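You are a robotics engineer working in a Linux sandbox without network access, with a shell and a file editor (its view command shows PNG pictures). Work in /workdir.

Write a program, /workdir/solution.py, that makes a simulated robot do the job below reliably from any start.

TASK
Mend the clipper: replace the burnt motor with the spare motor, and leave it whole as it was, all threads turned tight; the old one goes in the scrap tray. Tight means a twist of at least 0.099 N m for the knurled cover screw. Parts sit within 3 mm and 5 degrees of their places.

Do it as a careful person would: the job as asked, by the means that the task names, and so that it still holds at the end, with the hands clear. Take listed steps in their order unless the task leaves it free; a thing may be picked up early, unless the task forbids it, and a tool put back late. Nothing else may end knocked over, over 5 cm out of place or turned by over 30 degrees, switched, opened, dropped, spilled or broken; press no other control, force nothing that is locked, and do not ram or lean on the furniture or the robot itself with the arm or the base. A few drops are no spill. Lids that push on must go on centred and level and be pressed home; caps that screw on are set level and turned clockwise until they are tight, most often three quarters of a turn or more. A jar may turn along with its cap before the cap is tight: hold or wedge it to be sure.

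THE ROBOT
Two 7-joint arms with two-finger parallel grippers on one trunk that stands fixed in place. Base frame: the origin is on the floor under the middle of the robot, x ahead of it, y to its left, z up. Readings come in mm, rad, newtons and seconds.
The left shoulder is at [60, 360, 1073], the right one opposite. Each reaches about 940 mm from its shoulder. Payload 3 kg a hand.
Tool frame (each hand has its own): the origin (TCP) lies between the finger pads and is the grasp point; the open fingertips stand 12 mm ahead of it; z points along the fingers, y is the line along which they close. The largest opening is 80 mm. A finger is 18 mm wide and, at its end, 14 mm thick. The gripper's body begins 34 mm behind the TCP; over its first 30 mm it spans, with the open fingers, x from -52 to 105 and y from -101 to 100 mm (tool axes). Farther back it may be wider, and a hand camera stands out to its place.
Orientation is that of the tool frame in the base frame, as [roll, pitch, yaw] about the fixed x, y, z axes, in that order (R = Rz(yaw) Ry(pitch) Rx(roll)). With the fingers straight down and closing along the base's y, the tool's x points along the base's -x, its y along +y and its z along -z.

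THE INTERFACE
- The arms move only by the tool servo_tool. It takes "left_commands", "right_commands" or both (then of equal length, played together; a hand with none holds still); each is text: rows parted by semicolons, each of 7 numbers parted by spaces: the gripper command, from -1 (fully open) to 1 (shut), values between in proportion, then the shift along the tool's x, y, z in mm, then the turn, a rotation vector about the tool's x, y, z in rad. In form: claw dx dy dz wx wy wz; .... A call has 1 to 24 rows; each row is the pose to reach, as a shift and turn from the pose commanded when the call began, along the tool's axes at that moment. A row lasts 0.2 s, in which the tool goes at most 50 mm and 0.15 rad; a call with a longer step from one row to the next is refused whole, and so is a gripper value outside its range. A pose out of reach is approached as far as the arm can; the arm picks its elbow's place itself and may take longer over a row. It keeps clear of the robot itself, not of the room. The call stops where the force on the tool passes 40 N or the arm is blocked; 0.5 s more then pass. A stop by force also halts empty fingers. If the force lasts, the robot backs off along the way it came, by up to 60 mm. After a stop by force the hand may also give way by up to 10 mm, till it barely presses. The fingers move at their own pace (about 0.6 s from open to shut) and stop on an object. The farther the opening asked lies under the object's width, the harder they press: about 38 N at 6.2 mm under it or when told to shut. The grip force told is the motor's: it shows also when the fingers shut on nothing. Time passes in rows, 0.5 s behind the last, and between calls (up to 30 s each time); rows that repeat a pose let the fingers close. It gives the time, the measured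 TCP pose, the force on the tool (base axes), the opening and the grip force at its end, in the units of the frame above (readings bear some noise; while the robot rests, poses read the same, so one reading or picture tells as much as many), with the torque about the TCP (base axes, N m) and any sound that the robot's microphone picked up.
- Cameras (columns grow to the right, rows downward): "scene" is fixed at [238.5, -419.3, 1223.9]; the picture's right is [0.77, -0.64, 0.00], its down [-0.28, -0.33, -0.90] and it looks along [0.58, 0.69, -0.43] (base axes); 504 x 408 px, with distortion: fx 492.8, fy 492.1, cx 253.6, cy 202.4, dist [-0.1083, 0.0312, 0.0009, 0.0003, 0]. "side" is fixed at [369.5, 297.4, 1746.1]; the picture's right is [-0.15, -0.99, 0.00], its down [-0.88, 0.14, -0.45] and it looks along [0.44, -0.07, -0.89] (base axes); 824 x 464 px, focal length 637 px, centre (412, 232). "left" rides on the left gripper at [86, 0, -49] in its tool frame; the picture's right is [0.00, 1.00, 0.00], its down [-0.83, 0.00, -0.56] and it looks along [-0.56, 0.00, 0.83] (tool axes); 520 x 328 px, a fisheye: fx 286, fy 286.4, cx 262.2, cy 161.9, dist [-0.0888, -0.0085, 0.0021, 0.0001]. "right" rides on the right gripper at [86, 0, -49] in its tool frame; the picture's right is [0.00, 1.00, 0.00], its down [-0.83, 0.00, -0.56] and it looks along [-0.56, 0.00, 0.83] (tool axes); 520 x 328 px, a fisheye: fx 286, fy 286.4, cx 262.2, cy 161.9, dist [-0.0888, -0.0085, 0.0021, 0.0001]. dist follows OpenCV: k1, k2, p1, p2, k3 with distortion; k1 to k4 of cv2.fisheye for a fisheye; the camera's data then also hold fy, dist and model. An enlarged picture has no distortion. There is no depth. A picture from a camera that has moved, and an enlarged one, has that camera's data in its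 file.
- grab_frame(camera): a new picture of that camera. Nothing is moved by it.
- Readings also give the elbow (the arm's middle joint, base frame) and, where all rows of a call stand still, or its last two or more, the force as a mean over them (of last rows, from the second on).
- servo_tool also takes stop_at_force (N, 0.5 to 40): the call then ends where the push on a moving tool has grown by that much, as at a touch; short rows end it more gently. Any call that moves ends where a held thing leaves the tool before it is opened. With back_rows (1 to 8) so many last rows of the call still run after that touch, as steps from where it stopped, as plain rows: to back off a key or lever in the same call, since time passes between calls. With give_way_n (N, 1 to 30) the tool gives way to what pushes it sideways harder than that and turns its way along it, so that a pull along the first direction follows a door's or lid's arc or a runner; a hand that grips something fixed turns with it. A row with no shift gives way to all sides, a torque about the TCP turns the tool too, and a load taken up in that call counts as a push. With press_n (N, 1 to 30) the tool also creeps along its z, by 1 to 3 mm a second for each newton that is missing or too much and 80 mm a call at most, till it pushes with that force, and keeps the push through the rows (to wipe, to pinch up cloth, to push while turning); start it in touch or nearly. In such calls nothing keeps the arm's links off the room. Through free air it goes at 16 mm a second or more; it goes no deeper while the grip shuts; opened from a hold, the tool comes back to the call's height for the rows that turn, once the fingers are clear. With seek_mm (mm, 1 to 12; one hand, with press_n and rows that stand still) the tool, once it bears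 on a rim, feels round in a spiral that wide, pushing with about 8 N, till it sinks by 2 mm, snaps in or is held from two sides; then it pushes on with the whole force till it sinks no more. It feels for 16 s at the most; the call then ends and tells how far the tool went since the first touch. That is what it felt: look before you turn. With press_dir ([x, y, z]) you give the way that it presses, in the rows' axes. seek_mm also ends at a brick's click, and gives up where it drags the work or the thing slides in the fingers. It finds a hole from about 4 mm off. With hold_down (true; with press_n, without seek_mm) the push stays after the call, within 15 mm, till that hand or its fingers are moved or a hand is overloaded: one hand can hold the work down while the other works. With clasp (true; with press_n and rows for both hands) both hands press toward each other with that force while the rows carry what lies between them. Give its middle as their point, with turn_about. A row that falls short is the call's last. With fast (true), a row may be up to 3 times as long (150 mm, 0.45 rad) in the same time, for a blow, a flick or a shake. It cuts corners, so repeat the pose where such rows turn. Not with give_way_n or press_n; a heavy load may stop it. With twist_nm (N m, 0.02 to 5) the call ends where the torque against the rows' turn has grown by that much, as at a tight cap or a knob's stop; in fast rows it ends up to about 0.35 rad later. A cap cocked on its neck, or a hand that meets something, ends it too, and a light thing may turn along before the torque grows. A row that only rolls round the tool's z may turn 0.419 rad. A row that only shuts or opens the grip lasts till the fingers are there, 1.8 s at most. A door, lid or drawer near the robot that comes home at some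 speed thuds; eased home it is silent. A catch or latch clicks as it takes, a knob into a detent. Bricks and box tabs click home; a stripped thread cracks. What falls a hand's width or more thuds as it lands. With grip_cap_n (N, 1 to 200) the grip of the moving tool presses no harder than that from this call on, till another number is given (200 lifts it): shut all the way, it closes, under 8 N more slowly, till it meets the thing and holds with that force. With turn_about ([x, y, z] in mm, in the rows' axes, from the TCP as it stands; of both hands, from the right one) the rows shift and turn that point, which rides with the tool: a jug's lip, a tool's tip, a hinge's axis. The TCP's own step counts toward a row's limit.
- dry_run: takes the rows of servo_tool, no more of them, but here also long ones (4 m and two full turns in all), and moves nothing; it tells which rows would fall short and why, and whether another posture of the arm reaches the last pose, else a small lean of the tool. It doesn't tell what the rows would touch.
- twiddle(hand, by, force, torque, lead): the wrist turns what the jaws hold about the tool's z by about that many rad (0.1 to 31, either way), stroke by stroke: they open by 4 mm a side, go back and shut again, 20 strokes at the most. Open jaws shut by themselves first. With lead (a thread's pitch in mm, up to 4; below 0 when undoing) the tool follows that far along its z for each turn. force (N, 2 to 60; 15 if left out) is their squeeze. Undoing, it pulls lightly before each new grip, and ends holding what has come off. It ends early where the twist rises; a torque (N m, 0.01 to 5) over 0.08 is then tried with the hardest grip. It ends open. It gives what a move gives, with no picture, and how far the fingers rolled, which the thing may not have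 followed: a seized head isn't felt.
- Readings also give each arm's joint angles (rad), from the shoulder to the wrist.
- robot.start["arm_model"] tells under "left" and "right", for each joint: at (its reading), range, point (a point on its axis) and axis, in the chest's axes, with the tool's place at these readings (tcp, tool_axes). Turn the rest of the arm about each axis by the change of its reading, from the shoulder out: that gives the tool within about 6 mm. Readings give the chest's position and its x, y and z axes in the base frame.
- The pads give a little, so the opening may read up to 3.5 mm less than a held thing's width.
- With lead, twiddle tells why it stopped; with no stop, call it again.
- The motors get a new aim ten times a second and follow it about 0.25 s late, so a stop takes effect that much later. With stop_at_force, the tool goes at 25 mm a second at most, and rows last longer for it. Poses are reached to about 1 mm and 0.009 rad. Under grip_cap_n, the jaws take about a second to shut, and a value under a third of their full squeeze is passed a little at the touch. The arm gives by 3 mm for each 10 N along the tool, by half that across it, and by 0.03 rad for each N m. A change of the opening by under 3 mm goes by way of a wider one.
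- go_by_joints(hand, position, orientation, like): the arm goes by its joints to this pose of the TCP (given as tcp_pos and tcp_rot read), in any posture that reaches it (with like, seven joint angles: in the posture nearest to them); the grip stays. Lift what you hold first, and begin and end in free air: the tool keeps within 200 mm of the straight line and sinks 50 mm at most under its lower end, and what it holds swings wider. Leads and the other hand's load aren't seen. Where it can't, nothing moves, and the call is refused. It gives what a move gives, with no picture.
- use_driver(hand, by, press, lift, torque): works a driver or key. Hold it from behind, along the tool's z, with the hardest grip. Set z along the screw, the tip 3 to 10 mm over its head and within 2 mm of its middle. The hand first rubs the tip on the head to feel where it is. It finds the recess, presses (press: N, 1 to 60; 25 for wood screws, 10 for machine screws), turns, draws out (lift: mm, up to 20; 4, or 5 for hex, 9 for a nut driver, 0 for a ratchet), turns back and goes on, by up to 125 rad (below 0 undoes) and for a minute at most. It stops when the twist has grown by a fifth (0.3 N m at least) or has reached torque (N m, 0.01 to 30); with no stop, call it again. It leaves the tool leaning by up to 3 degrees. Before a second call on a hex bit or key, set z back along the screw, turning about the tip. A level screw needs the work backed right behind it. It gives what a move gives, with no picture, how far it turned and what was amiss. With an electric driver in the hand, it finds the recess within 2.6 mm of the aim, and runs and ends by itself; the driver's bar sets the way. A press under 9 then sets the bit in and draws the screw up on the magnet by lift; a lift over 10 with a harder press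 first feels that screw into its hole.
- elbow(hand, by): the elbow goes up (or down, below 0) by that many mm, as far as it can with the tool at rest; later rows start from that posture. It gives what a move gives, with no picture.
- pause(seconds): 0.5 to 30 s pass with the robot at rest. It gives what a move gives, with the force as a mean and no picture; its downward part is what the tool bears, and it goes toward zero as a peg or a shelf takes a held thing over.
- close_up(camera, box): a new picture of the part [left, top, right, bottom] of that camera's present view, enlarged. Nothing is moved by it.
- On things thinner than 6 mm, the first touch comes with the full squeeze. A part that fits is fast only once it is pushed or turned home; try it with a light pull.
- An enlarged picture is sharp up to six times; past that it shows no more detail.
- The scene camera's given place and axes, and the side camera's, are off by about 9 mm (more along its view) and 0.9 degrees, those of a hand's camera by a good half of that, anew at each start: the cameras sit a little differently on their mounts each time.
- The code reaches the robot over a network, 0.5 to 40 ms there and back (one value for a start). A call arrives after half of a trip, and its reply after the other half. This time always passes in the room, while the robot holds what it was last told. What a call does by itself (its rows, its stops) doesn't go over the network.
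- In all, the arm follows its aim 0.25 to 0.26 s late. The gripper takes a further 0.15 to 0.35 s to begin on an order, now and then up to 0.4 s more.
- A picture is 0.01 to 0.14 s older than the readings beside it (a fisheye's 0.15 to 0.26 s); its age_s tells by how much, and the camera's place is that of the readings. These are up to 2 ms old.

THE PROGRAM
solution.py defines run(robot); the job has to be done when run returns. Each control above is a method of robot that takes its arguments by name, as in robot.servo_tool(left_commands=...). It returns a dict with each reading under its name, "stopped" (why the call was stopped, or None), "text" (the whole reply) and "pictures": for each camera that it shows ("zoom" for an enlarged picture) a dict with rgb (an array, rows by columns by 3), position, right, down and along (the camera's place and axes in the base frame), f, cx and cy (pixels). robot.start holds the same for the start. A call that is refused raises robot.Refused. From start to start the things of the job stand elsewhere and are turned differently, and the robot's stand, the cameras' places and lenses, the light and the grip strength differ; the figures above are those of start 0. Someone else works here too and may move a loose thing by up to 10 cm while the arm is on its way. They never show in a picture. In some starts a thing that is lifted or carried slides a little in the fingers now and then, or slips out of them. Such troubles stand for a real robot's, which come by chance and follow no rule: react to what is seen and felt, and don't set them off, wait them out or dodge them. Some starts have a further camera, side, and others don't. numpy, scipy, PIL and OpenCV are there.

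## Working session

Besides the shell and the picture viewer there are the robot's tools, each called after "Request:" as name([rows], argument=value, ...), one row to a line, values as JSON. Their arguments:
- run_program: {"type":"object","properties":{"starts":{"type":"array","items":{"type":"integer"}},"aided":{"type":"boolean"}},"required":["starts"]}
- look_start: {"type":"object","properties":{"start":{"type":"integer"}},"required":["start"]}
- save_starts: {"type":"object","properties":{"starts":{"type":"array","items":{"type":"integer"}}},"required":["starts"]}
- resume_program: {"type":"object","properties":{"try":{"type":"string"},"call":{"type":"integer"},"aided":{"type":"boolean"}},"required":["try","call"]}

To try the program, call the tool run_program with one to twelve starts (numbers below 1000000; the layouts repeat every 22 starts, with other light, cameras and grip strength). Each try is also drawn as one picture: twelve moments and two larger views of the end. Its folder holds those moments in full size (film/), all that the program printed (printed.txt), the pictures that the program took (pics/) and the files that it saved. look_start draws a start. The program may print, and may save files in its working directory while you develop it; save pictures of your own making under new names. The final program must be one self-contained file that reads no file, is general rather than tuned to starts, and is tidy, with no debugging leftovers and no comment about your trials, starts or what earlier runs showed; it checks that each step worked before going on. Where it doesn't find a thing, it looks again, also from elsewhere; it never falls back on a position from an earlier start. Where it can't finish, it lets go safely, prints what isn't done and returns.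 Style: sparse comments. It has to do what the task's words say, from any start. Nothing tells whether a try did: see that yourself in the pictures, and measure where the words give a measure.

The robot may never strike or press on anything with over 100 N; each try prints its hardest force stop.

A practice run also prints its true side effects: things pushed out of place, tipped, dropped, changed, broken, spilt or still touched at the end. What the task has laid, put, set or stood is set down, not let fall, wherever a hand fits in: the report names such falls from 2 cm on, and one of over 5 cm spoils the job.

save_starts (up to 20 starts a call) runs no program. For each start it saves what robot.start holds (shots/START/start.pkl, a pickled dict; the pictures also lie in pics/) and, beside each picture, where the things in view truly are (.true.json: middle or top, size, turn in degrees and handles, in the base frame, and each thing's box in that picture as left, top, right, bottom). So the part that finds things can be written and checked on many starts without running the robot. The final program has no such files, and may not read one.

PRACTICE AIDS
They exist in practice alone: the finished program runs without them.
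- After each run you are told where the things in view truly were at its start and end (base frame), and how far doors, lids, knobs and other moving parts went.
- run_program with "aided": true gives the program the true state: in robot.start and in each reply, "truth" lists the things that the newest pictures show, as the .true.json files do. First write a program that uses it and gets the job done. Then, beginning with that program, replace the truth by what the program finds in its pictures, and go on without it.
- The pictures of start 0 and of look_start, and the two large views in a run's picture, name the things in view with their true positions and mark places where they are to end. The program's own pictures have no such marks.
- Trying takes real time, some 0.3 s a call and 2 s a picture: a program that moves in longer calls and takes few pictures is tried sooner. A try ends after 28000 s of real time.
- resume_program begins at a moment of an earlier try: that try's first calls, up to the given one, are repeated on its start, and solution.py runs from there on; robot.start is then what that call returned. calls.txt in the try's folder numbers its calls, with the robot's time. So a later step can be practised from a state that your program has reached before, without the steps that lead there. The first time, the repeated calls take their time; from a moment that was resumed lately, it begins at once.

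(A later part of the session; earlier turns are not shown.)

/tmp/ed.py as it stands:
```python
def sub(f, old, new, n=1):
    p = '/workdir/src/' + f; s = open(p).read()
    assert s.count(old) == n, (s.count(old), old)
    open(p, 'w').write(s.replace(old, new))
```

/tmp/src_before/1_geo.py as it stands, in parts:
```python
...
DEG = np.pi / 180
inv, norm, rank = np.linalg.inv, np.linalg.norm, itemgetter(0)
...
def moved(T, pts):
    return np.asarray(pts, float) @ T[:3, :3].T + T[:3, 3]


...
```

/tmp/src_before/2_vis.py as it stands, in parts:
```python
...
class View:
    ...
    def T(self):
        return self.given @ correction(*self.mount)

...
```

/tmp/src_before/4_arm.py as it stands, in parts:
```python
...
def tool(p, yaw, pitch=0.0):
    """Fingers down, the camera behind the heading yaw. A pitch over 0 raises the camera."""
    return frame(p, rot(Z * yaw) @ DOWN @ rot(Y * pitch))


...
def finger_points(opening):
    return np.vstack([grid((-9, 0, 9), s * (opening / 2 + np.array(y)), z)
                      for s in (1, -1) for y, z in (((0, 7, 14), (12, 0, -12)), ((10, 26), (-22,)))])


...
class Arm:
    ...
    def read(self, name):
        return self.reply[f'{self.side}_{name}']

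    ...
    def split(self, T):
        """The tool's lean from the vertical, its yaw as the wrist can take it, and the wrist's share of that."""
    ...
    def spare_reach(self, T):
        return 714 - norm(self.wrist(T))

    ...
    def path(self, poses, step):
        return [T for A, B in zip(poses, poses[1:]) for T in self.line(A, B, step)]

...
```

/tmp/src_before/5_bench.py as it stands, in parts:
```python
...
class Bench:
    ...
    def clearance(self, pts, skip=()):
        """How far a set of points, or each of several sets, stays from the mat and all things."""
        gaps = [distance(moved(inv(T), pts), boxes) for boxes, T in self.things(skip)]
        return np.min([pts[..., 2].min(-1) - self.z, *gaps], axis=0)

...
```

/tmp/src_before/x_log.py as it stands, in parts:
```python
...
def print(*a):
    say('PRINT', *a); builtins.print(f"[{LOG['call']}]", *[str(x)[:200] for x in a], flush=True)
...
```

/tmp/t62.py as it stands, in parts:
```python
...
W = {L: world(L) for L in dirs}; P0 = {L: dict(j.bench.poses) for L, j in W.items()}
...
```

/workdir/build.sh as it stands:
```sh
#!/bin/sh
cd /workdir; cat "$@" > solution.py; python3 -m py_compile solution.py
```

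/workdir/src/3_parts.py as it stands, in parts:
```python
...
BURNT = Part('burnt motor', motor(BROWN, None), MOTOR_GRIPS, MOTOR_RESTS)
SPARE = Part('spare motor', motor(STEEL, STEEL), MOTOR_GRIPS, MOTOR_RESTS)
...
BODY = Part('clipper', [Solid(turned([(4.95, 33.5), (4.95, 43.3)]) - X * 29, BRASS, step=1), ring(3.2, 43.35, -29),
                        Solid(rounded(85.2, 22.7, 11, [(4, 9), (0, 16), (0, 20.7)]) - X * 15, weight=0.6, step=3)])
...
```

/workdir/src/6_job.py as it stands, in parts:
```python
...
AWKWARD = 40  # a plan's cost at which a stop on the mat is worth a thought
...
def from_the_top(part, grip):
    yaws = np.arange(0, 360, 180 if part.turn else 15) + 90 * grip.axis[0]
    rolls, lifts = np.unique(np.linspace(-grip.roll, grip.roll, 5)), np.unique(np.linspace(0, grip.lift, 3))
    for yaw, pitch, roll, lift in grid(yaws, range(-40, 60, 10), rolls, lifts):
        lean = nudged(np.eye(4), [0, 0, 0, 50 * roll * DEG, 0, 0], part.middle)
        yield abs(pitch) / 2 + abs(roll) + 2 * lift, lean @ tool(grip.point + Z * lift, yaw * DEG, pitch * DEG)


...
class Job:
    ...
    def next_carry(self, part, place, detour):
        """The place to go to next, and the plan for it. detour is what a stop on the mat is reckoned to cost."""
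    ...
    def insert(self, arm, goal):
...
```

```bash
cd /workdir && cat > /tmp/t64.py <<'EOF'
sys_argv=__import__('sys').argv; sys_argv[1:]=['scrap tray','0','0']
exec(open('/tmp/t62.py').read())
for L in sorted(W):
    j=W[L]; b=j.bench; b.poses=dict(P0[L]); t=time.time()
    way,(arm,g,grip,goal)=j.next_carry(BURNT,j.tray,AWKWARD/2); T=b.poses[BURNT]@g
    txt=f'L{L} x{b.poses[BODY][0,3]:.0f} {way.__name__} z{g[2,3]:.1f} lean {norm(arm.split(T)[0])/DEG:.0f} roll {np.arcsin(T[2,1])/DEG:.0f} reach {arm.spare_reach(T):.0f} f {b.clearance(moved(T, finger_points(grip.width+grip.play)),[BURNT]):.1f}'
    del b.poses[BURNT]
    way,(arm,g,grip,goal)=j.next_carry(SPARE,j.seat,AWKWARD/2); T=goal@g
    print(txt, f'| spare {way.__name__} z{g[2,3]:.1f} lean {norm(arm.split(T)[0])/DEG:.0f} roll {np.arcsin(T[2,1])/DEG:.0f} {time.time()-t:.0f}s', flush=True)
EOF
rm -rf /tmp/src_before; cp -r src /tmp/src_before; python3 - <<'EOF'
import sys; sys.path.insert(0,'/tmp')
from ed import sub
sub('6_job.py', '''    rolls, lifts = np.unique(np.linspace(-grip.roll, grip.roll, 5)), np.unique(np.linspace(0, grip.lift, 3))
''', '''    rolls = np.unique(grip.roll * np.array([-1, -0.5, -0.2, 0, 0.2, 0.5, 1]))
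    lifts = np.unique(np.linspace(0, grip.lift, 3))
''')
EOF
(SRC=/tmp/src_before ./py /tmp/t64.py > /tmp/a.txt 2>&1 &); ./py /tmp/t64.py > /tmp/b.txt 2>&1; sleep 2; paste -d'\n' /tmp/a.txt /tmp/b.txt | awk 'NR%2{a=$0; next} {x=a; y=$0; sub(/ [0-9]+s$/,"",x); sub(/ [0-9]+s$/,"",y); if (x==y) print "  " a; else {print "- " a; print "+ " $0}}'
```

```text
  L0 x790 between z21.0 lean 0 roll 0 reach 49 f 0.5 | spare between z15.0 lean 0 roll 0 13s
  L1 x790 between z21.0 lean 0 roll 0 reach 38 f 0.5 | spare seat z19.0 lean 0 roll 0 7s
  L2 x690 tray z21.0 lean 0 roll 0 reach 115 f 0.5 | spare between z15.0 lean 0 roll 0 2s
  L3 x740 between z21.0 lean 0 roll 0 reach 50 f 0.5 | spare between z15.0 lean 0 roll 0 8s
  L4 x690 tray z21.0 lean 0 roll 0 reach 115 f 0.5 | spare seat z19.0 lean 0 roll 0 0s
  L5 x690 tray z21.0 lean 0 roll 0 reach 115 f 0.5 | spare between z17.0 lean 20 roll 0 2s
  L6 x790 between z21.0 lean 0 roll 0 reach 37 f 0.5 | spare between z22.6 lean 14 roll -14 11s
  L7 x790 between z21.0 lean 0 roll 0 reach 23 f 0.5 | spare seat z19.0 lean 0 roll 0 8s
- L8 x790 tray z22.0 lean 10 roll 0 reach 10 f 0.1 | spare between z21.0 lean 30 roll 0 3s
+ L8 x790 tray z23.0 lean 10 roll 3 reach 20 f 0.2 | spare between z21.0 lean 30 roll 0 2s
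  L9 x790 between z21.0 lean 0 roll 0 reach 23 f 0.5 | spare seat z19.0 lean 0 roll 0 8s
  L10 x690 tray z22.0 lean 10 roll 0 reach 127 f 0.1 | spare seat z19.0 lean 0 roll 0 1s
  L11 x690 tray z21.0 lean 0 roll 0 reach 115 f 0.5 | spare between z15.0 lean 0 roll 0 2s
  L12 x790 tray z21.0 lean 0 roll 0 reach 49 f 0.5 | spare seat z22.9 lean 12 roll 7 0s
  L13 x690 between z21.0 lean 0 roll 0 reach 95 f 0.5 | spare between z15.0 lean 0 roll 0 4s
  L14 x690 tray z22.0 lean 10 roll 0 reach 127 f 0.1 | spare between z17.0 lean 10 roll 0 3s
- L15 x740 tray z23.0 lean 20 roll 0 reach 88 f 0.1 | spare between z22.9 lean 21 roll 7 3s
+ L15 x740 tray z23.0 lean 20 roll 0 reach 88 f 0.1 | spare seat z23.0 lean 30 roll 3 3s
  L16 x590 tray z21.0 lean 0 roll 0 reach 206 f 0.5 | spare seat z19.0 lean 0 roll 0 0s
- L17 x840 between z22.9 lean 7 roll 7 reach 25 f 0.2 | spare seat z20.9 lean 7 roll 7 4s
+ L17 x840 between z22.0 lean 3 roll 3 reach 11 f 0.6 | spare seat z21.0 lean 3 roll 3 4s
  L18 x740 tray z21.0 lean 0 roll 0 reach 69 f 0.5 | spare between z20.7 lean 14 roll -14 4s
  L19 x790 between z21.0 lean 0 roll 0 reach 37 f 0.5 | spare between z17.8 lean 30 roll 0 13s
```

```bash
cd /workdir && python3 - <<'EOF'
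import sys; sys.path.insert(0,'/tmp')
from ed import sub
sub('6_job.py', '''        yield abs(pitch) / 2 + abs(roll) + 2 * lift, lean @ tool(grip.point + Z * lift, yaw * DEG, pitch * DEG)
''', '''        cost = abs(pitch) / 2 + abs(roll) + lift * (2 + abs(roll) / 2)
        yield cost, lean @ tool(grip.point + Z * lift, yaw * DEG, pitch * DEG)
''')
EOF
./py /tmp/t64.py > /tmp/b.txt 2>&1; paste -d'\n' /tmp/a.txt /tmp/b.txt | awk 'NR%2{a=$0; next} {x=a; y=$0; sub(/ [0-9]+s$/,"",x); sub(/ [0-9]+s$/,"",y); if (x!=y) {print "- " a; print "+ " $0}}'
```

```text
- L6 x790 between z21.0 lean 0 roll 0 reach 37 f 0.5 | spare between z22.6 lean 14 roll -14 11s
+ L6 x790 between z21.0 lean 0 roll 0 reach 37 f 0.5 | spare between z20.7 lean 14 roll -14 9s
- L15 x740 tray z23.0 lean 20 roll 0 reach 88 f 0.1 | spare between z22.9 lean 21 roll 7 3s
+ L15 x740 tray z23.0 lean 20 roll 0 reach 88 f 0.1 | spare seat z23.0 lean 30 roll 3 3s
- L17 x840 between z22.9 lean 7 roll 7 reach 25 f 0.2 | spare seat z20.9 lean 7 roll 7 4s
+ L17 x840 between z22.0 lean 3 roll 3 reach 11 f 0.6 | spare seat z21.0 lean 3 roll 3 4s
```

```bash
cd /workdir && ./build.sh src/[0-9]_*.py src/x_log.py
```

```text
(no output)
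```

Request:
run_program(starts=[184,185,186,187,188,189,190,191,193,204,213,215])

```text
start 184: the program ran to its end; ended at 895 s after 557 calls; force stops 0; side effects: none; picture: runs/046_start184/film.png
truly, at the start (base frame, mm): spare motor middle [847.0, -69.0, 752.0], turned -131.0 degrees; clipper cover middle [790.0, 120.0, 778.0], turned -90.0 degrees; knurled cover screw middle [790.0, 134.0, 790.0], turned -90.0 degrees; scrap tray top [707.0, -67.0, 746.0], turned -85.0 degrees; scrap tray middle [707.0, -67.0, 753.0], turned -85.0 degrees; hair clipper body middle [790.0, 105.0, 768.0], turned -90.0 degrees
truly, at the end (base frame, mm): spare motor middle [790.0, 94.0, 764.0], turned -90.0 degrees; drive yoke middle [791.0, 70.0, 766.0], turned -89.0 degrees; clipper cover middle [790.0, 118.0, 778.0], turned -90.0 degrees; motor clamp middle [790.0, 103.0, 770.0], turned -90.0 degrees; knurled cover screw middle [790.0, 132.0, 790.0], turned 44.0 degrees; burnt motor middle [707.0, -67.0, 756.0], turned -131.0 degrees; scrap tray top [707.0, -67.0, 746.0], turned -85.0 degrees
[273] burnt motor: it slipped from the fingers
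[557] The clipper is mended.

start 185: the program ran to its end; ended at 827 s after 469 calls; force stops 0; side effects: none; picture: runs/046_start185/film.png
truly, at the start (base frame, mm): spare motor middle [661.0, 41.0, 752.0], turned -111.0 degrees; clipper cover middle [790.0, 120.0, 778.0], turned -90.0 degrees; knurled cover screw middle [790.0, 134.0, 790.0], turned -90.0 degrees; scrap tray top [750.0, -225.0, 746.0], turned -90.0 degrees; scrap tray middle [750.0, -225.0, 753.0], turned -90.0 degrees; hair clipper body middle [790.0, 105.0, 768.0], turned -90.0 degrees
truly, at the end (base frame, mm): spare motor middle [790.0, 94.0, 764.0], turned -90.0 degrees; drive yoke middle [791.0, 70.0, 766.0], turned -90.0 degrees; clipper cover middle [790.0, 118.0, 778.0], turned -90.0 degrees; motor clamp middle [790.0, 103.0, 770.0], turned -90.0 degrees; knurled cover screw middle [790.0, 132.0, 790.0], turned -21.0 degrees; burnt motor middle [748.0, -226.0, 756.0], turned -135.0 degrees; scrap tray top [750.0, -225.0, 746.0], turned -90.0 degrees
[208] yoke: it slipped from the fingers
[469] The clipper is mended.

start 186: the program ran to its end; ended at 754 s after 459 calls; force stops 0; side effects: none; picture: runs/046_start186/film.png
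truly, at the start (base frame, mm): spare motor middle [563.0, 87.0, 752.0], turned -107.0 degrees; clipper cover middle [690.0, 120.0, 778.0], turned -90.0 degrees; knurled cover screw middle [690.0, 134.0, 790.0], turned -90.0 degrees; scrap tray top [650.0, -225.0, 746.0], turned -90.0 degrees; scrap tray middle [650.0, -225.0, 753.0], turned -90.0 degrees; hair clipper body middle [690.0, 105.0, 768.0], turned -90.0 degrees; leaflet middle [845.0, 462.0, 875.0], turned -91.0 degrees
truly, at the end (base frame, mm): spare motor middle [690.0, 96.0, 764.0], turned -90.0 degrees; drive yoke middle [690.0, 72.0, 766.0], turned -89.0 degrees; clipper cover middle [690.0, 120.0, 778.0], turned -90.0 degrees; motor clamp middle [690.0, 105.0, 770.0], turned -90.0 degrees; knurled cover screw middle [690.0, 134.0, 790.0], turned -24.0 degrees; burnt motor middle [652.0, -211.0, 756.0], turned -45.0 degrees; scrap tray top [650.0, -225.0, 746.0], turned -90.0 degrees; scrap tray middle [650.0, -225.0, 753.0], turned -90.0 degrees
[245] spare motor: it slipped from the fingers
[459] The clipper is mended.

start 187: the program ran to its end; ended at 730 s after 437 calls; force stops 0; side effects: none; picture: runs/046_start187/film.png
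truly, at the start (base frame, mm): spare motor middle [758.0, -29.0, 752.0], turned 112.0 degrees; clipper cover middle [690.0, 120.0, 778.0], turned -90.0 degrees; knurled cover screw middle [690.0, 134.0, 790.0], turned -90.0 degrees; scrap tray top [639.0, -84.0, 746.0], turned 34.0 degrees; scrap tray middle [639.0, -84.0, 753.0], turned 34.0 degrees; insulating tape middle [870.0, -420.0, 749.0], turned -90.0 degrees; leaflet middle [833.0, 408.0, 875.0], turned -89.0 degrees; hair clipper body middle [690.0, 105.0, 768.0], turned -90.0 degrees
truly, at the end (base frame, mm): spare motor middle [690.0, 94.0, 764.0], turned -89.0 degrees; clipper cover middle [690.0, 118.0, 778.0], turned -90.0 degrees; knurled cover screw middle [690.0, 132.0, 790.0], turned -3.0 degrees; burnt motor middle [638.0, -83.0, 756.0], turned -87.0 degrees; scrap tray top [639.0, -84.0, 746.0], turned 34.0 degrees; leaflet middle [833.0, 408.0, 875.0], turned -89.0 degrees
[437] The clipper is mended.

start 188: the program ran to its end; ended at 751 s after 475 calls; force stops 0; side effects: none; picture: runs/046_start188/film.png
truly, at the start (base frame, mm): spare motor middle [801.0, -19.0, 752.0], turned -58.0 degrees; clipper cover middle [790.0, 220.0, 778.0], turned -90.0 degrees; knurled cover screw middle [790.0, 234.0, 790.0], turned -90.0 degrees; scrap tray top [702.0, -9.0, 746.0], turned 95.0 degrees; scrap tray middle [702.0, -9.0, 753.0], turned 95.0 degrees; hair clipper body middle [790.0, 205.0, 768.0], turned -90.0 degrees
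truly, at the end (base frame, mm): spare motor middle [791.0, 194.0, 764.0], turned -89.0 degrees; clipper cover middle [790.0, 218.0, 778.0], turned -90.0 degrees; knurled cover screw middle [790.0, 232.0, 790.0], turned 9.0 degrees; burnt motor middle [702.0, -9.0, 756.0], turned -70.0 degrees; scrap tray top [702.0, -9.0, 746.0], turned 95.0 degrees
[475] The clipper is mended.

start 189: the program ran to its end; ended at 805 s after 472 calls; force stops 0; side effects: none; picture: runs/046_start189/film.png
truly, at the start (base frame, mm): spare motor middle [731.0, -176.0, 752.0], turned 165.0 degrees; clipper cover middle [690.0, 70.0, 778.0], turned -90.0 degrees; knurled cover screw middle [690.0, 84.0, 790.0], turned -90.0 degrees; scrap tray top [650.0, -275.0, 746.0], turned -90.0 degrees; scrap tray middle [650.0, -275.0, 753.0], turned -90.0 degrees; hair clipper body middle [690.0, 55.0, 768.0], turned -90.0 degrees; leaflet middle [823.0, 393.0, 875.0], turned -91.0 degrees
truly, at the end (base frame, mm): spare motor middle [690.0, 45.0, 764.0], turned -89.0 degrees; clipper cover middle [690.0, 69.0, 778.0], turned -90.0 degrees; knurled cover screw middle [690.0, 83.0, 790.0], turned -38.0 degrees; burnt motor middle [650.0, -276.0, 756.0], turned -134.0 degrees; scrap tray top [650.0, -275.0, 746.0], turned -90.0 degrees; scrap tray middle [650.0, -275.0, 753.0], turned -90.0 degrees; leaflet middle [823.0, 393.0, 875.0], turned -91.0 degrees
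[472] The clipper is mended.

start 190: the program ran to its end; ended at 744 s after 438 calls; force stops 0; side effects: none; picture: runs/046_start190/film.png
truly, at the start (base frame, mm): spare motor middle [790.0, -56.0, 752.0], turned -118.0 degrees; clipper cover middle [690.0, 120.0, 778.0], turned -90.0 degrees; knurled cover screw middle [690.0, 134.0, 790.0], turned -90.0 degrees; scrap tray top [650.0, -225.0, 746.0], turned -90.0 degrees; hair clipper body middle [690.0, 105.0, 768.0], turned -90.0 degrees; scrap tray middle [650.0, -225.0, 753.0], turned -90.0 degrees; leaflet middle [811.0, 446.0, 875.0], turned -89.0 degrees
truly, at the end (base frame, mm): spare motor middle [690.0, 94.0, 764.0], turned -89.0 degrees; clipper cover middle [690.0, 118.0, 778.0], turned -90.0 degrees; knurled cover screw middle [690.0, 132.0, 790.0], turned -26.0 degrees; burnt motor middle [651.0, -211.0, 756.0], turned -44.0 degrees; scrap tray top [650.0, -226.0, 746.0], turned -90.0 degrees; scrap tray middle [650.0, -226.0, 753.0], turned -90.0 degrees; leaflet middle [811.0, 446.0, 875.0], turned -89.0 degrees
[438] The clipper is mended.

start 191: the program ran to its end; ended at 710 s after 424 calls; force stops 0; side effects: none; picture: runs/046_start191/film.png
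truly, at the start (base frame, mm): spare motor middle [830.0, 25.0, 752.0], turned -84.0 degrees; clipper cover middle [740.0, 120.0, 778.0], turned -90.0 degrees; knurled cover screw middle [740.0, 134.0, 790.0], turned -90.0 degrees; scrap tray top [743.0, -120.0, 746.0], turned -117.0 degrees; scrap tray middle [743.0, -120.0, 753.0], turned -117.0 degrees; hair clipper body middle [740.0, 105.0, 768.0], turned -90.0 degrees; leaflet middle [889.0, 420.0, 875.0], turned -90.0 degrees
truly, at the end (base frame, mm): spare motor middle [740.0, 95.0, 764.0], turned -90.0 degrees; clipper cover middle [740.0, 119.0, 778.0], turned -90.0 degrees; knurled cover screw middle [740.0, 133.0, 790.0], turned 49.0 degrees; burnt motor middle [744.0, -121.0, 756.0], turned -57.0 degrees; scrap tray top [743.0, -120.0, 746.0], turned -117.0 degrees
[424] The clipper is mended.

start 193: the program ran to its end; ended at 818 s after 476 calls; force stops 0; side effects: none; picture: runs/046_start193/film.png
truly, at the start (base frame, mm): spare motor middle [730.0, 33.0, 752.0], turned 174.0 degrees; clipper cover middle [840.0, 220.0, 778.0], turned -90.0 degrees; knurled cover screw middle [840.0, 234.0, 790.0], turned -90.0 degrees; scrap tray top [854.0, -3.0, 746.0], turned -162.0 degrees; hair clipper body middle [840.0, 205.0, 768.0], turned -90.0 degrees
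truly, at the end (base frame, mm): spare motor middle [840.0, 195.0, 764.0], turned -90.0 degrees; clipper cover middle [840.0, 219.0, 778.0], turned -90.0 degrees; knurled cover screw middle [840.0, 233.0, 790.0], turned -9.0 degrees; burnt motor middle [853.0, -3.0, 756.0], turned -42.0 degrees; scrap tray top [854.0, -3.0, 746.0], turned -162.0 degrees
[255] burnt motor: it was not where it had been
[476] The clipper is mended.

start 204: the program ran to its end; ended at 821 s after 499 calls; force stops 0; side effects: none; picture: runs/046_start204/film.png
truly, at the start (base frame, mm): spare motor middle [836.0, -51.0, 752.0], turned -61.0 degrees; clipper cover middle [790.0, 170.0, 778.0], turned -90.0 degrees; knurled cover screw middle [790.0, 184.0, 790.0], turned -90.0 degrees; scrap tray top [750.0, -175.0, 746.0], turned -90.0 degrees; scrap tray middle [750.0, -175.0, 753.0], turned -90.0 degrees; hair clipper body middle [790.0, 155.0, 768.0], turned -90.0 degrees
truly, at the end (base frame, mm): spare motor middle [790.0, 147.0, 764.0], turned -90.0 degrees; clipper cover middle [790.0, 170.0, 778.0], turned -90.0 degrees; knurled cover screw middle [790.0, 184.0, 790.0], turned -29.0 degrees; burnt motor middle [748.0, -176.0, 756.0], turned -105.0 degrees; scrap tray top [750.0, -175.0, 746.0], turned -90.0 degrees
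[499] The clipper is mended.

start 213: the program ran to its end; ended at 677 s after 396 calls; force stops 0; side effects: none; picture: runs/046_start213/film.png
truly, at the start (base frame, mm): spare motor middle [830.0, 25.0, 752.0], turned -84.0 degrees; clipper cover middle [740.0, 120.0, 778.0], turned -90.0 degrees; knurled cover screw middle [740.0, 134.0, 790.0], turned -90.0 degrees; scrap tray top [743.0, -120.0, 746.0], turned -117.0 degrees; scrap tray middle [743.0, -120.0, 753.0], turned -117.0 degrees; hair clipper body middle [740.0, 105.0, 768.0], turned -90.0 degrees; leaflet middle [889.0, 420.0, 875.0], turned -90.0 degrees
truly, at the end (base frame, mm): spare motor middle [741.0, 95.0, 764.0], turned -89.0 degrees; clipper cover middle [740.0, 119.0, 778.0], turned -90.0 degrees; knurled cover screw middle [740.0, 133.0, 790.0], turned -23.0 degrees; burnt motor middle [744.0, -120.0, 756.0], turned -57.0 degrees; scrap tray top [743.0, -120.0, 746.0], turned -117.0 degrees
[396] The clipper is mended.

start 215: the program ran to its end; ended at 789 s after 432 calls; force stops 0; side effects: none; picture: runs/046_start215/film.png
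truly, at the start (base frame, mm): spare motor middle [730.0, 33.0, 752.0], turned 174.0 degrees; clipper cover middle [840.0, 220.0, 778.0], turned -90.0 degrees; knurled cover screw middle [840.0, 234.0, 790.0], turned -90.0 degrees; scrap tray top [854.0, -3.0, 746.0], turned -162.0 degrees; scrap tray middle [854.0, -3.0, 753.0], turned -162.0 degrees
truly, at the end (base frame, mm): spare motor middle [841.0, 195.0, 764.0], turned -89.0 degrees; drive yoke middle [841.0, 171.0, 766.0], turned -90.0 degrees; clipper cover middle [840.0, 219.0, 778.0], turned -90.0 degrees; motor clamp middle [840.0, 204.0, 770.0], turned -90.0 degrees; knurled cover screw middle [840.0, 233.0, 790.0], turned -8.0 degrees; burnt motor middle [840.0, -8.0, 756.0], turned -28.0 degrees; scrap tray top [854.0, -3.0, 746.0], turned -162.0 degrees
[339] cover: it was not where it had been
[432] The clipper is mended.
```

```bash
cd /workdir && cp solution.py old/solution_046.py && rm -rf old/src_ctx9c && cp -r src old/src_ctx9c && ls runs | tail -3 && for s in 193 215 191 213; do echo "== $s"; grep -A7 -E "pick left burnt" runs/046_start$s/log.txt | grep -m1 holds | sed 's/  */ /g'; done; grep -h heard runs/04[2-6]_start*/log.txt | sed 's/.*heard//' | sort | uniq -c; ./lg 046 184 255 300 150 | grep -v "label\|   j" | head -24
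```

```text
046_start204
046_start213
046_start215
== 193
[ 220 366] holds w 25.3 grip 45.7 at [840.7 205.5 776.7]
== 215
[ 204 360] holds w 25.3 grip 49.4 at [840. 204.9 776.8]
== 191
[ 214 364] holds w 25.5 grip 40.9 at [738.9 103.5 777.4]
== 213
[ 203 351] holds w 25.3 grip 47.8 at [739.1 103.2 777.5]
     74  pop 
     73  snap 
[255 403] load 0.44
[257 406] hunt burnt motor
[266 420] see identify burnt motor 0.49 at [793.38 97.22 764.06] yaw -97.4 tilt 0.0 pic 266
[266 420] spots [790.54 95.36 770.06] [784.54 122.36 782.06] [760.54 98.36 791.06] [263, 266]
[273 439] see identify burnt motor 0.50 at [788.63 97.8 764.06] yaw -96.6 tilt 0.0 pic 273
[273 439] see tumbled burnt motor 0.82 at [787.6 96.6 768.4] yaw -99.0 tilt 9.4 pic 273
[273 439] PRINT burnt motor: it slipped from the fingers
[273 439] plan burnt motor 16: left grasp [0. 0. 19.] lean 10 yaw -131 goal [712.96 -60.28 746.06] -131 spare 22 hand 31
[273 439] pick left burnt motor
[277 468] see recheck burnt motor 0.76 at [787.42 96.68 768.4] yaw -99.1 tilt 9.4 pic 277
[285 476] holds w 25.7 grip 40.8 at [788.9 107.3 775.9]
[288 480] load 0.55
[289 481] put burnt motor tray tcp [713.2 -60.01 765.2]
[292 486] see recheck scrap tray 0.60 at [707.45 -66.6 753.06] yaw 94.3 tilt 0.0 pic 292
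[294 490] ! left [712.7 -60.2 765.4] w 25.7 touch 
[298 494] see recheck burnt motor 0.75 at [706.79 -67.15 756.06] yaw -131.4 tilt 0.0 pic 298
```

```bash
cd /workdir && ls src && cat build.sh && ./build.sh src/[0-9]_*.py && wc solution.py && awk 'length>120' solution.py | wc -l && grep -n "open(\|pickle\|truth\|imwrite\|\.save\|debug\|TODO\|print(" solution.py; python3 -m pyflakes solution.py 2>&1 | head; python3 -c "import ast;ast.parse(open('solution.py').read());print('ok')"
```

```text
1_geo.py
2_vis.py
3_parts.py
4_arm.py
5_bench.py
6_job.py
x_drop.py
x_fall.py
x_far.py
x_flip.py
x_gather.py
x_grip.py
x_hand.py
x_log.py
x_move.py
x_push.py
x_quick.py
x_seek.py
x_skew.py
#!/bin/sh
cd /workdir; cat "$@" > solution.py; python3 -m py_compile solution.py
 1721 10585 81851 solution.py
0
1393:                print(f'{part.name}: {setback}')
1396:                print(f'{part.name}: {setback}')
1713:            print(f'{steps[0][0]}: {trouble}')
1720:        print(f'park the hands: {trouble}')
1721:    print('Not done: ' + '; '.join(name for name, _ in steps) if steps else 'The clipper is mended.')
python3.13: No module named pyflakes
ok
```

```bash
cd /workdir && sed -n 1,420p solution.py
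```

```text
"""Replaces the burnt motor of a hair clipper. Units: mm, rad, N, N m."""
import contextlib
import functools
import itertools
from dataclasses import dataclass, replace
from operator import itemgetter

import cv2
import numpy as np
from scipy.ndimage import uniform_filter
from scipy.optimize import least_squares
from scipy.spatial import ConvexHull
from scipy.spatial.transform import Rotation

X, Y, Z = np.eye(3)
DOWN = np.diag([-1., 1., -1.])
DEG = np.pi / 180
inv, norm, rank = np.linalg.inv, np.linalg.norm, itemgetter(0)


class Setback(Exception):
    """A step did not work and may be tried afresh."""


class Misfit(Setback):
    """A part does not go into its place as it is held."""


class Stuck(Exception):
    """The job cannot be finished."""


# Poses

def rot(v):
    return Rotation.from_rotvec(v).as_matrix()


def rotvec(R):
    return Rotation.from_matrix(R[:3, :3]).as_rotvec()


def frame(p=(0, 0, 0), R=np.eye(3)):
    T = np.eye(4)
    T[:3, 3], T[:3, :3] = p, R
    return T


def flat(x, y, z, yaw=0.0):
    return frame((x, y, z), rot(Z * yaw))


def moved(T, pts):
    return np.asarray(pts, float) @ T[:3, :3].T + T[:3, 3]


def shifted(T, d):
    return frame(d) @ T


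def nudged(T, x, about=(0, 0, 0)):
    """T shifted by x[:3] and turned by x[3:] fiftieths of a rad about one of its own points."""
    c = moved(T, about)
    return frame(c + x[:3], rot(np.asarray(x[3:]) / 50)) @ shifted(T, -c)


def heading(T):
    return np.arctan2(T[1, 0], T[0, 0])


def tilt(T):
    return np.arccos(np.clip(T[2, 2], -1, 1))


def wrap(a):
    return (a + np.pi) % (2 * np.pi) - np.pi


def gap(A, B):
    return norm(A[:3, 3] - B[:3, 3]), norm(rotvec(A[:3, :3].T @ B[:3, :3]))


def grid(*axes):
    return np.array(list(itertools.product(*axes)), float)


# Shapes

def turned(profile, n=24):
    """Points of a body of revolution about z; the profile lists (radius, z)."""
    a = np.arange(n) * 2 * np.pi / n
    return np.vstack([np.c_[r * np.cos(a), r * np.sin(a), np.full(n, z)] for r, z in profile])


def rounded(hx, hy, r, levels, n=6):
    """Points of a box with round upright corners; levels lists (inset, z)."""
    pts = []
    for k, (sx, sy) in enumerate(((1, 1), (-1, 1), (-1, -1), (1, -1))):
        for a in (k + np.arange(n + 1) / n) * np.pi / 2:
            pts += [(sx * (hx - r) + (r - d) * np.cos(a), sy * (hy - r) + (r - d) * np.sin(a), z) for d, z in levels]
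    return np.array(pts)


class Solid:
    """A convex piece with points along its edges. With weight 0 it only hides other pieces."""

    def __init__(self, pts, colour=None, weight=1.0, step=1.5):
        hull = ConvexHull(pts)
        self.pts, self.colour = pts[hull.vertices], colour
        self.lo, self.hi = pts.min(0), pts.max(0)
        self.inner = (self.lo + self.hi) / 2 + grid(*[(-0.25, 0, 0.25)] * 3) * (self.hi - self.lo)
        self.planes = np.unique(hull.equations.round(5), axis=0)
        rows = []
        for i, (tri, near) in enumerate(zip(hull.simplices, hull.neighbors)):
            for k, j in enumerate(near):
                n1, n2 = hull.equations[i, :3], hull.equations[j, :3]
                if i < j and n1 @ n2 < 0.99999 and weight:
                    a, b = pts[np.delete(tri, k)]
                    size = norm(b - a)
                    n = max(1, round(size / step))
                    rows += [[*(a + (b - a) * (m + 0.5) / n), *((b - a) / size), *n1, *n2, weight * size / n / step]
                             for m in range(n)]
        self.edges = np.array(rows).reshape(-1, 13)

    def hides(self, pts, eye):
        normals, offsets = self.planes[:, :3], self.planes[:, 3:]
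        d0 = normals @ pts.T + offsets
        slope = normals @ eye[:, None] + offsets - d0 + 1e-9
        t, entering = -d0 / slope, slope < 0
        depth = np.where(entering, 1, t).min(0, initial=1) - np.where(entering, t, 0).max(0, initial=0)
        return depth * norm(eye - pts, axis=1) > 0.4


def unhidden(pts, eye, others):
    seen = np.ones(len(pts), bool)
    for solids, pose in others:
        ends = (np.vstack([pts, eye]) - pose[:3, 3]) @ pose[:3, :3]
        lo, hi = ends.min(0), ends.max(0)
        for solid in solids:
            if (lo < solid.hi).all() and (hi > solid.lo).all():
                seen &= ~solid.hides(ends[:-1], ends[-1])
    return seen


def visible_edges(solids, T, eye, others):
    """Points, tangents and weights of the outline and creases seen from eye, in the model's frame."""
    e = moved(inv(T), eye)
    out = []
    for s in solids:
        E = s.edges
        f1, f2 = (((e - E[:, :3]) * E[:, k:k + 3]).sum(1) > 0 for k in (6, 9))
        crease = f1 & f2 & ((E[:, 6:9] * E[:, 9:12]).sum(1) < 0.8)
        E = np.c_[E[:, :6], E[:, 12] * np.where(crease, 0.4, 1)][(f1 != f2) | crease]
        out.append(E[unhidden(E[:, :3], e, [([o for o in solids if o is not s], np.eye(4))])])
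    E = np.vstack(out)
    E = E[unhidden(moved(T, E[:, :3]), eye, others)]
    return E[:, :3], E[:, 3:6], E[:, 6]


# Pictures

@functools.lru_cache
def correction(*mount):
    return frame(mount[:3], rot(np.array(mount[3:]) / 100))


def camera_pose(pic):
    return frame(pic['position'], np.array([pic['right'], pic['down'], pic['along']], float).T)


class View:
    """A picture with its camera. A camera's views share mount, which corrects its given place,
    and mat_hue, from which colours are reckoned."""

    def __init__(self, pic, mount, mat_hue=(0, 0), hidden_by=()):
        self.pic, self.mount, self.mat_hue, self.hidden_by = pic, mount, mat_hue, list(hidden_by)
        self.rgb = np.asarray(pic['rgb'])
        self.given = camera_pose(pic)
        self.log = np.log(self.rgb.astype(np.float32) + 12)
        self.hue = cv2.GaussianBlur(self.log[..., ::2] - self.log[..., 1:2], (0, 0), 1)
        self.cache = {}

    @property
    def T(self):
        return self.given @ correction(*self.mount)

    @property
    def eye(self):
        return self.T[:3, 3]

    def project(self, pts):
        return project(self.pic, self.T, pts)

    def inside(self, uv, margin=2):
        h, w = self.rgb.shape[:2]
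        return ((uv > margin) & (uv < [w - 1 - margin, h - 1 - margin])).all(-1)

    def scale(self, p):
        return self.pic['f'] / norm(p - self.eye)

    def likeness(self, colour):
        if colour not in self.cache:
            off = norm(self.hue - self.mat_hue - colour[:2], axis=2) / colour[2]
            self.cache[colour] = np.exp(-0.5 * off ** 2).astype(np.float32)
        return self.cache[colour]

    def tint(self, solids, T, others=(), shifts=np.zeros((1, 3))):
        """A factor up to 1 for how well the colours agree with the model, at each shift."""
        total, area = np.zeros(len(shifts)), 1e-9
        for solid in solids:
            pts = moved(T, solid.inner)
            pts = pts[unhidden(pts, self.eye, [*others, *self.hidden_by]) & self.inside(self.project(pts))]
            if solid.colour and len(pts):
                size = np.prod(np.sort(solid.hi - solid.lo)[1:])
                total += size * sample(self.likeness(solid.colour), self.project(pts + shifts[:, None])).mean(1)
                area += size
        return 0.35 + 0.65 * np.minimum(total / area / 0.5, 1)

    def texture(self, patch):
        """How much fine print shows on a grid of points."""
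        grey = sample(self.log.mean(2), self.project(patch))
        return np.percentile(abs(cv2.GaussianBlur(grey, (0, 0), 0.8) - cv2.GaussianBlur(grey, (0, 0), 3.5)), 65)

    def slopes(self, blur):
        if blur not in self.cache:
            im = cv2.GaussianBlur(self.log, (0, 0), blur)
            grey = im.mean(2, keepdims=True)
            im = np.dstack([grey, 1.5 * (im[..., :1] - im[..., 2:]), 1.5 * (im[..., 1:2] - grey)])
            self.cache[blur] = [cv2.Sobel(im, cv2.CV_32F, *d, ksize=3, scale=blur * 2.5 / 8) for d in ((1, 0), (0, 1))]
        return self.cache[blur]

    def strength(self, uv, normal, blur=1.3):
        """How plainly an edge with that normal shows at each pixel, 0 to 1."""
        gx, gy = (sample(g, uv) for g in self.slopes(blur))
        nx, ny = normal[..., :1], normal[..., 1:]
        across, along = ((gx * nx + gy * ny) ** 2).sum(-1), ((gy * nx - gx * ny) ** 2).sum(-1)
        e = np.sqrt(np.maximum(across - 2 * along, 0))
        return e / (e + 0.15)

    def contour(self, solids, T, others=()):
        P, t, w = visible_edges(solids, T, self.eye, [*others, *self.hidden_by])
        uv = self.project(moved(T, P))
        d = self.project(moved(T, P + t)) - uv
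        size = norm(d, axis=1) + 1e-9
        keep = self.inside(uv, 4)
        w = w * np.minimum(size / self.scale(T[:3, 3]), 1)
        return P[keep], uv[keep], (np.c_[-d[:, 1], d[:, 0]] / size[:, None])[keep], w[keep]

    def agreement(self, solids, T, others, shifts, step):
        """How well edges and colours bear out the model at each of the shifts, which lie step apart."""
        P, _, normal, w = self.contour(solids, T, others)
        if len(P) < 8:
            return np.zeros(len(shifts))
        k = slice(None, None, len(P) // 150 + 1)
        blur = max(1.3, round(1.2 * step * self.scale(T[:3, 3])) / 2)
        e = self.strength(self.project(moved(T, P[k]) + shifts[:, None]), normal[None, k], blur)
        return e @ w[k] / w[k].sum() * self.tint(solids, T, others, shifts)


def project(pic, T, pts):
    P = (np.asarray(pts, float) - T[:3, 3]) @ T[:3, :3]
    x = P[..., :2] / np.maximum(P[..., 2:], 1e-3)
    if pic.get('model') == 'fisheye':
        r = np.maximum(norm(x, axis=-1, keepdims=True), 1e-9)
        t = np.arctan(r)
        x = x * t * np.polyval([*pic['dist'][3::-1], 1], t * t) / r
    return x * [pic['f'], pic.get('fy', pic['f'])] + [pic['cx'] - 0.5, pic['cy'] - 0.5]


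def sample(image, uv):
    return cv2.remap(image, np.ascontiguousarray(uv, np.float32), None, cv2.INTER_LINEAR)


def search(views, solids, poses, span, step, others=(), slides=(X, Y)):
    """Slides each pose along some axes. Returns (score, best pose) for each, the best first."""
    shifts, found = grid(*[np.arange(-span, span + step / 2, step)] * len(slides)) @ np.array(slides), []
    for T in poses:
        score = np.mean([view.agreement(solids, T, others, shifts, step) for view in views], axis=0)
        found.append((score.max(), shifted(T, shifts[score.argmax()])))
    return sorted(found, key=rank, reverse=True)


def match(views, solids, poses, span, step, others=(), slides=(X, Y), turns=(Z,), keep=3, about=(0, 0, 0)):
    """The best (score, pose) of a model that may slide along some axes and turn about others."""
    best, n = (0.0, poses[0]), len(slides)
    for _, T in search(views, solids, poses, span, step, others, slides)[:keep]:
        def pose(x, T=T):
            return nudged(T, [*(x[:n] @ np.array(slides)), *(x[n:] @ np.reshape(turns, (-1, 3)))], about)

        x, score = fit(lambda x: [(view, solids, pose(x), others) for view in views], [4] * n + [6] * len(turns),
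                       (0.7 * step, 1, 0.6, 0.35, 0.25))
        score *= np.mean([view.tint(solids, pose(x), others) for view in views])
        if score > best[0]:
            best = (score, pose(x))
    return best


def fit(items, prior, reach=(2.0, 1.2, 0.7, 0.4, 0.25)):
    """Pulls model edges onto picture edges. items(x) lists (view, solids, pose, others) for parameters x,
    whose spreads prior gives. Returns x and the share of the edges that the pictures bear out."""
    n = len(prior)
    x, stiff, score = np.zeros(n), 1 / np.square(np.asarray(prior, float)), 0.0
    for sigma in reach:
        found = []
        for view, solids, T, others in items(x):
            P, uv, normal, w = view.contour(solids, T, others)
            px = view.scale(T[:3, 3])
            s = np.linspace(-3, 3, 37) * max(sigma * px, 1.5)
            e = np.zeros((0, len(s)))
            if len(P):
                e = view.strength(uv[:, None] + normal[:, None] * s[:, None], normal[:, None])
            found.append((P, uv, normal / px, w, np.broadcast_to(s / px, e.shape), e))

        def offsets(x):
            return np.concatenate([((v.project(moved(T, P)) - uv) * normal).sum(1)
                                   for (v, _, T, _), (P, uv, normal, *_) in zip(items(x), found)])

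        w, s, e = (np.concatenate([f[k] for f in found]) for k in (3, 4, 5))
        if len(w) < 8:
            return x, 0.0
        J = np.array([offsets(x + d * 0.05) for d in np.eye(n)]).T / 0.05
        before, after = np.roll(e, 1, 1), np.roll(e, -1, 1)
        peak = (e >= before) & (e > after)
        peak[:, [0, -1]] = False
        between = 0.5 * (before - after) / np.minimum(before + after - 2 * e, -1e-6)
        s = s + (s[:, 1:2] - s[:, :1]) * np.clip(between, -0.5, 0.5)
        dx = np.zeros(n)
        for _ in range(6):
            like = peak * e ** 2 * np.exp(-0.5 * ((s - (J @ dx)[:, None]) / sigma) ** 2)
            total = like.sum(1) + 1e-9
            trust = w * total / (total + 0.1) / max(sigma, 0.5) ** 2
            dx = np.linalg.solve(J.T @ (J * trust[:, None]) + np.diag(stiff),
                                 J.T @ (trust * (like * s).sum(1) / total) - stiff * x)
        x = x + dx
        support = peak * np.minimum(e / 0.45, 1) * np.exp(-0.5 * ((s - (J @ dx)[:, None]) / 0.45) ** 2)
        score = float(w @ support.max(1) / w.sum())
    items(x)
    return x, score


# The things of the job. Each has x toward the comb and its origin under its middle.

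# Colours: log(red / green) and log(blue / green) against those of the mat, and their spread.
MAT, STEEL, CREAM, BROWN = (0.0, 0.0, 0.07), (0.16, -0.14, 0.08), (0.24, -0.26, 0.13), (0.38, -0.3, 0.16)
BLUE, RED, BRASS, YELLOW = (-0.15, 0.26, 0.13), (0.88, -0.07, 0.33), (0.45, -0.85, 0.4), (0.39, -1.3, 0.45)


@dataclass
class Grip:
    """A way to take a part from above or, with a face, from any side."""
    axis: np.ndarray  # along which the fingers close
    point: tuple
    width: float
    play: float = 15  # how much wider the fingers open
    lift: float = 2  # how much higher they may take it
    roll: float = 0  # how far they may lean sideways, in degrees
    cost: float = 0
    face: tuple = None  # half the size of what the pads can bear on
    skew: float = 0  # how far the fingers turn the part on the mat as they shut, in degrees


class Part:
    """rests: its other ways to lie. turn: the least turn about z after which it looks the same."""

    def __init__(self, name, solids, grips=(), rests=(), turn=2 * np.pi):
        self.name, self.solids, self.grips, self.turn = name, solids, grips, turn
        self.rests = [np.eye(3)] + [rot(np.array(r) * DEG) for r in rests]
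        self.pts = np.vstack([s.pts for s in solids])
        self.lo, self.hi = self.pts.min(0), self.pts.max(0)
        self.middle, self.size = (self.lo + self.hi) / 2, max(self.hi - self.lo)
        self.boxes = [(s.lo, s.hi) for s in solids]
        self.skin = np.vstack([grid(*[np.linspace(a, b, int((b - a) / 9) + 2) for a, b in zip(*box)])
                               for box in self.boxes])

    def resting(self, R, x, y, floor):
        """The pose with orientation R and the middle over (x, y), lying on the height floor."""
        T = shifted(frame(R=R), (x, y, 0) - R @ self.middle)
        return shifted(T, Z * (floor - moved(T, self.pts)[:, 2].min()))


def block(x, y, z, colour=None, **options):
    return Solid(grid(x, y, z), colour, **options)


def ring(r, z, x=0.0, weight=1.0):
    return Solid(turned([(r, z - 0.02), (r, z + 0.02)]) + X * x, weight=weight, step=1)


def motor(can, cap):
    arc = np.linspace(-1, 1, 7) * np.arcsin(10 / 13.5)
    section = [(s * 13.5 * np.cos(a), 10 + 13.5 * np.sin(a)) for s in (1, -1) for a in arc]
    rods = [turned([(r, a), (r, b)], 12)[:, [2, 0, 1]] + Z * 10 for r, a, b in ((1, 19, 29), (3.9, 29, 37))]
    return [Solid(np.array([(x, *p) for x in (-14, 19) for p in section]), can),
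            Solid(np.array([(x, *p) for x in (-19, -14) for p in section]), cap),
            Solid(rods[0], weight=0.5), Solid(rods[1], BRASS)]


def cover_solids(at=(0, 0, 0)):
    shoulder = [(11 * (1 - np.cos(a)), 13.3 + 14.6 * np.sin(a)) for a in np.linspace(0, np.pi / 2, 7)]
    return [Solid(rounded(85, 22.8, 12.4, [(0, 0), *shoulder]) + at, RED, step=4),
            Solid(grid((30.1, 51.7), (-5.72, 5.72), (27.7, 29.25)) + at)]


def screw_head(at=(0, 0, 0)):
    return Solid(turned([(7.85, 11.1), (7.85, 20.1), (7.05, 20.9)]) + at, BRASS, step=1)


MOTOR_GRIPS = [Grip(Y, (0, 0, 15), 27, lift=4, roll=14), Grip(Y, (0, 0, 21), 27, play=10, roll=14, cost=10),
               Grip(X, (9, 0, 15), 56, lift=4, cost=24), Grip(Y, (0, 0, 10), 27, play=10, roll=40, face=(12, 0, 2)),
               Grip(X, (9, 0, 10), 56, play=10, face=(0, 3, 3)),
               Grip(Z, (0, 0, 10), 23, play=8, roll=30, face=(12, 8, 0)),
               *[Grip(Y, (x, 0, 10), 27, play=10, cost=20, face=(3, 0, 2)) for x in (-15, 15)]]
MOTOR_RESTS = [(90, 0, 0), (-90, 0, 0), (0, -90, 0)]
LABEL = grid(np.arange(-9, 14, 0.3), np.arange(-6, 6, 0.3), [20]).reshape(-1, 40, 3)
OVERTURNED = frame(Z * 20, rot(X * np.pi))
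BOX_RESTS = [(0, 90, 0), (90, 0, 0), (180, 0, 0)]

SCREW = Part('screw', [screw_head(), Solid(turned([(2, 0.5), (2, 11)], 12), step=1)],
             [Grip(Y, (0, 0, 24.5), 16, lift=0),
              *[Grip(rot(Z * yaw * DEG) @ Y, (0, 0, 15.8), 16, play=10, face=(0, 0, 4.5)) for yaw in range(0, 180, 15)],
```

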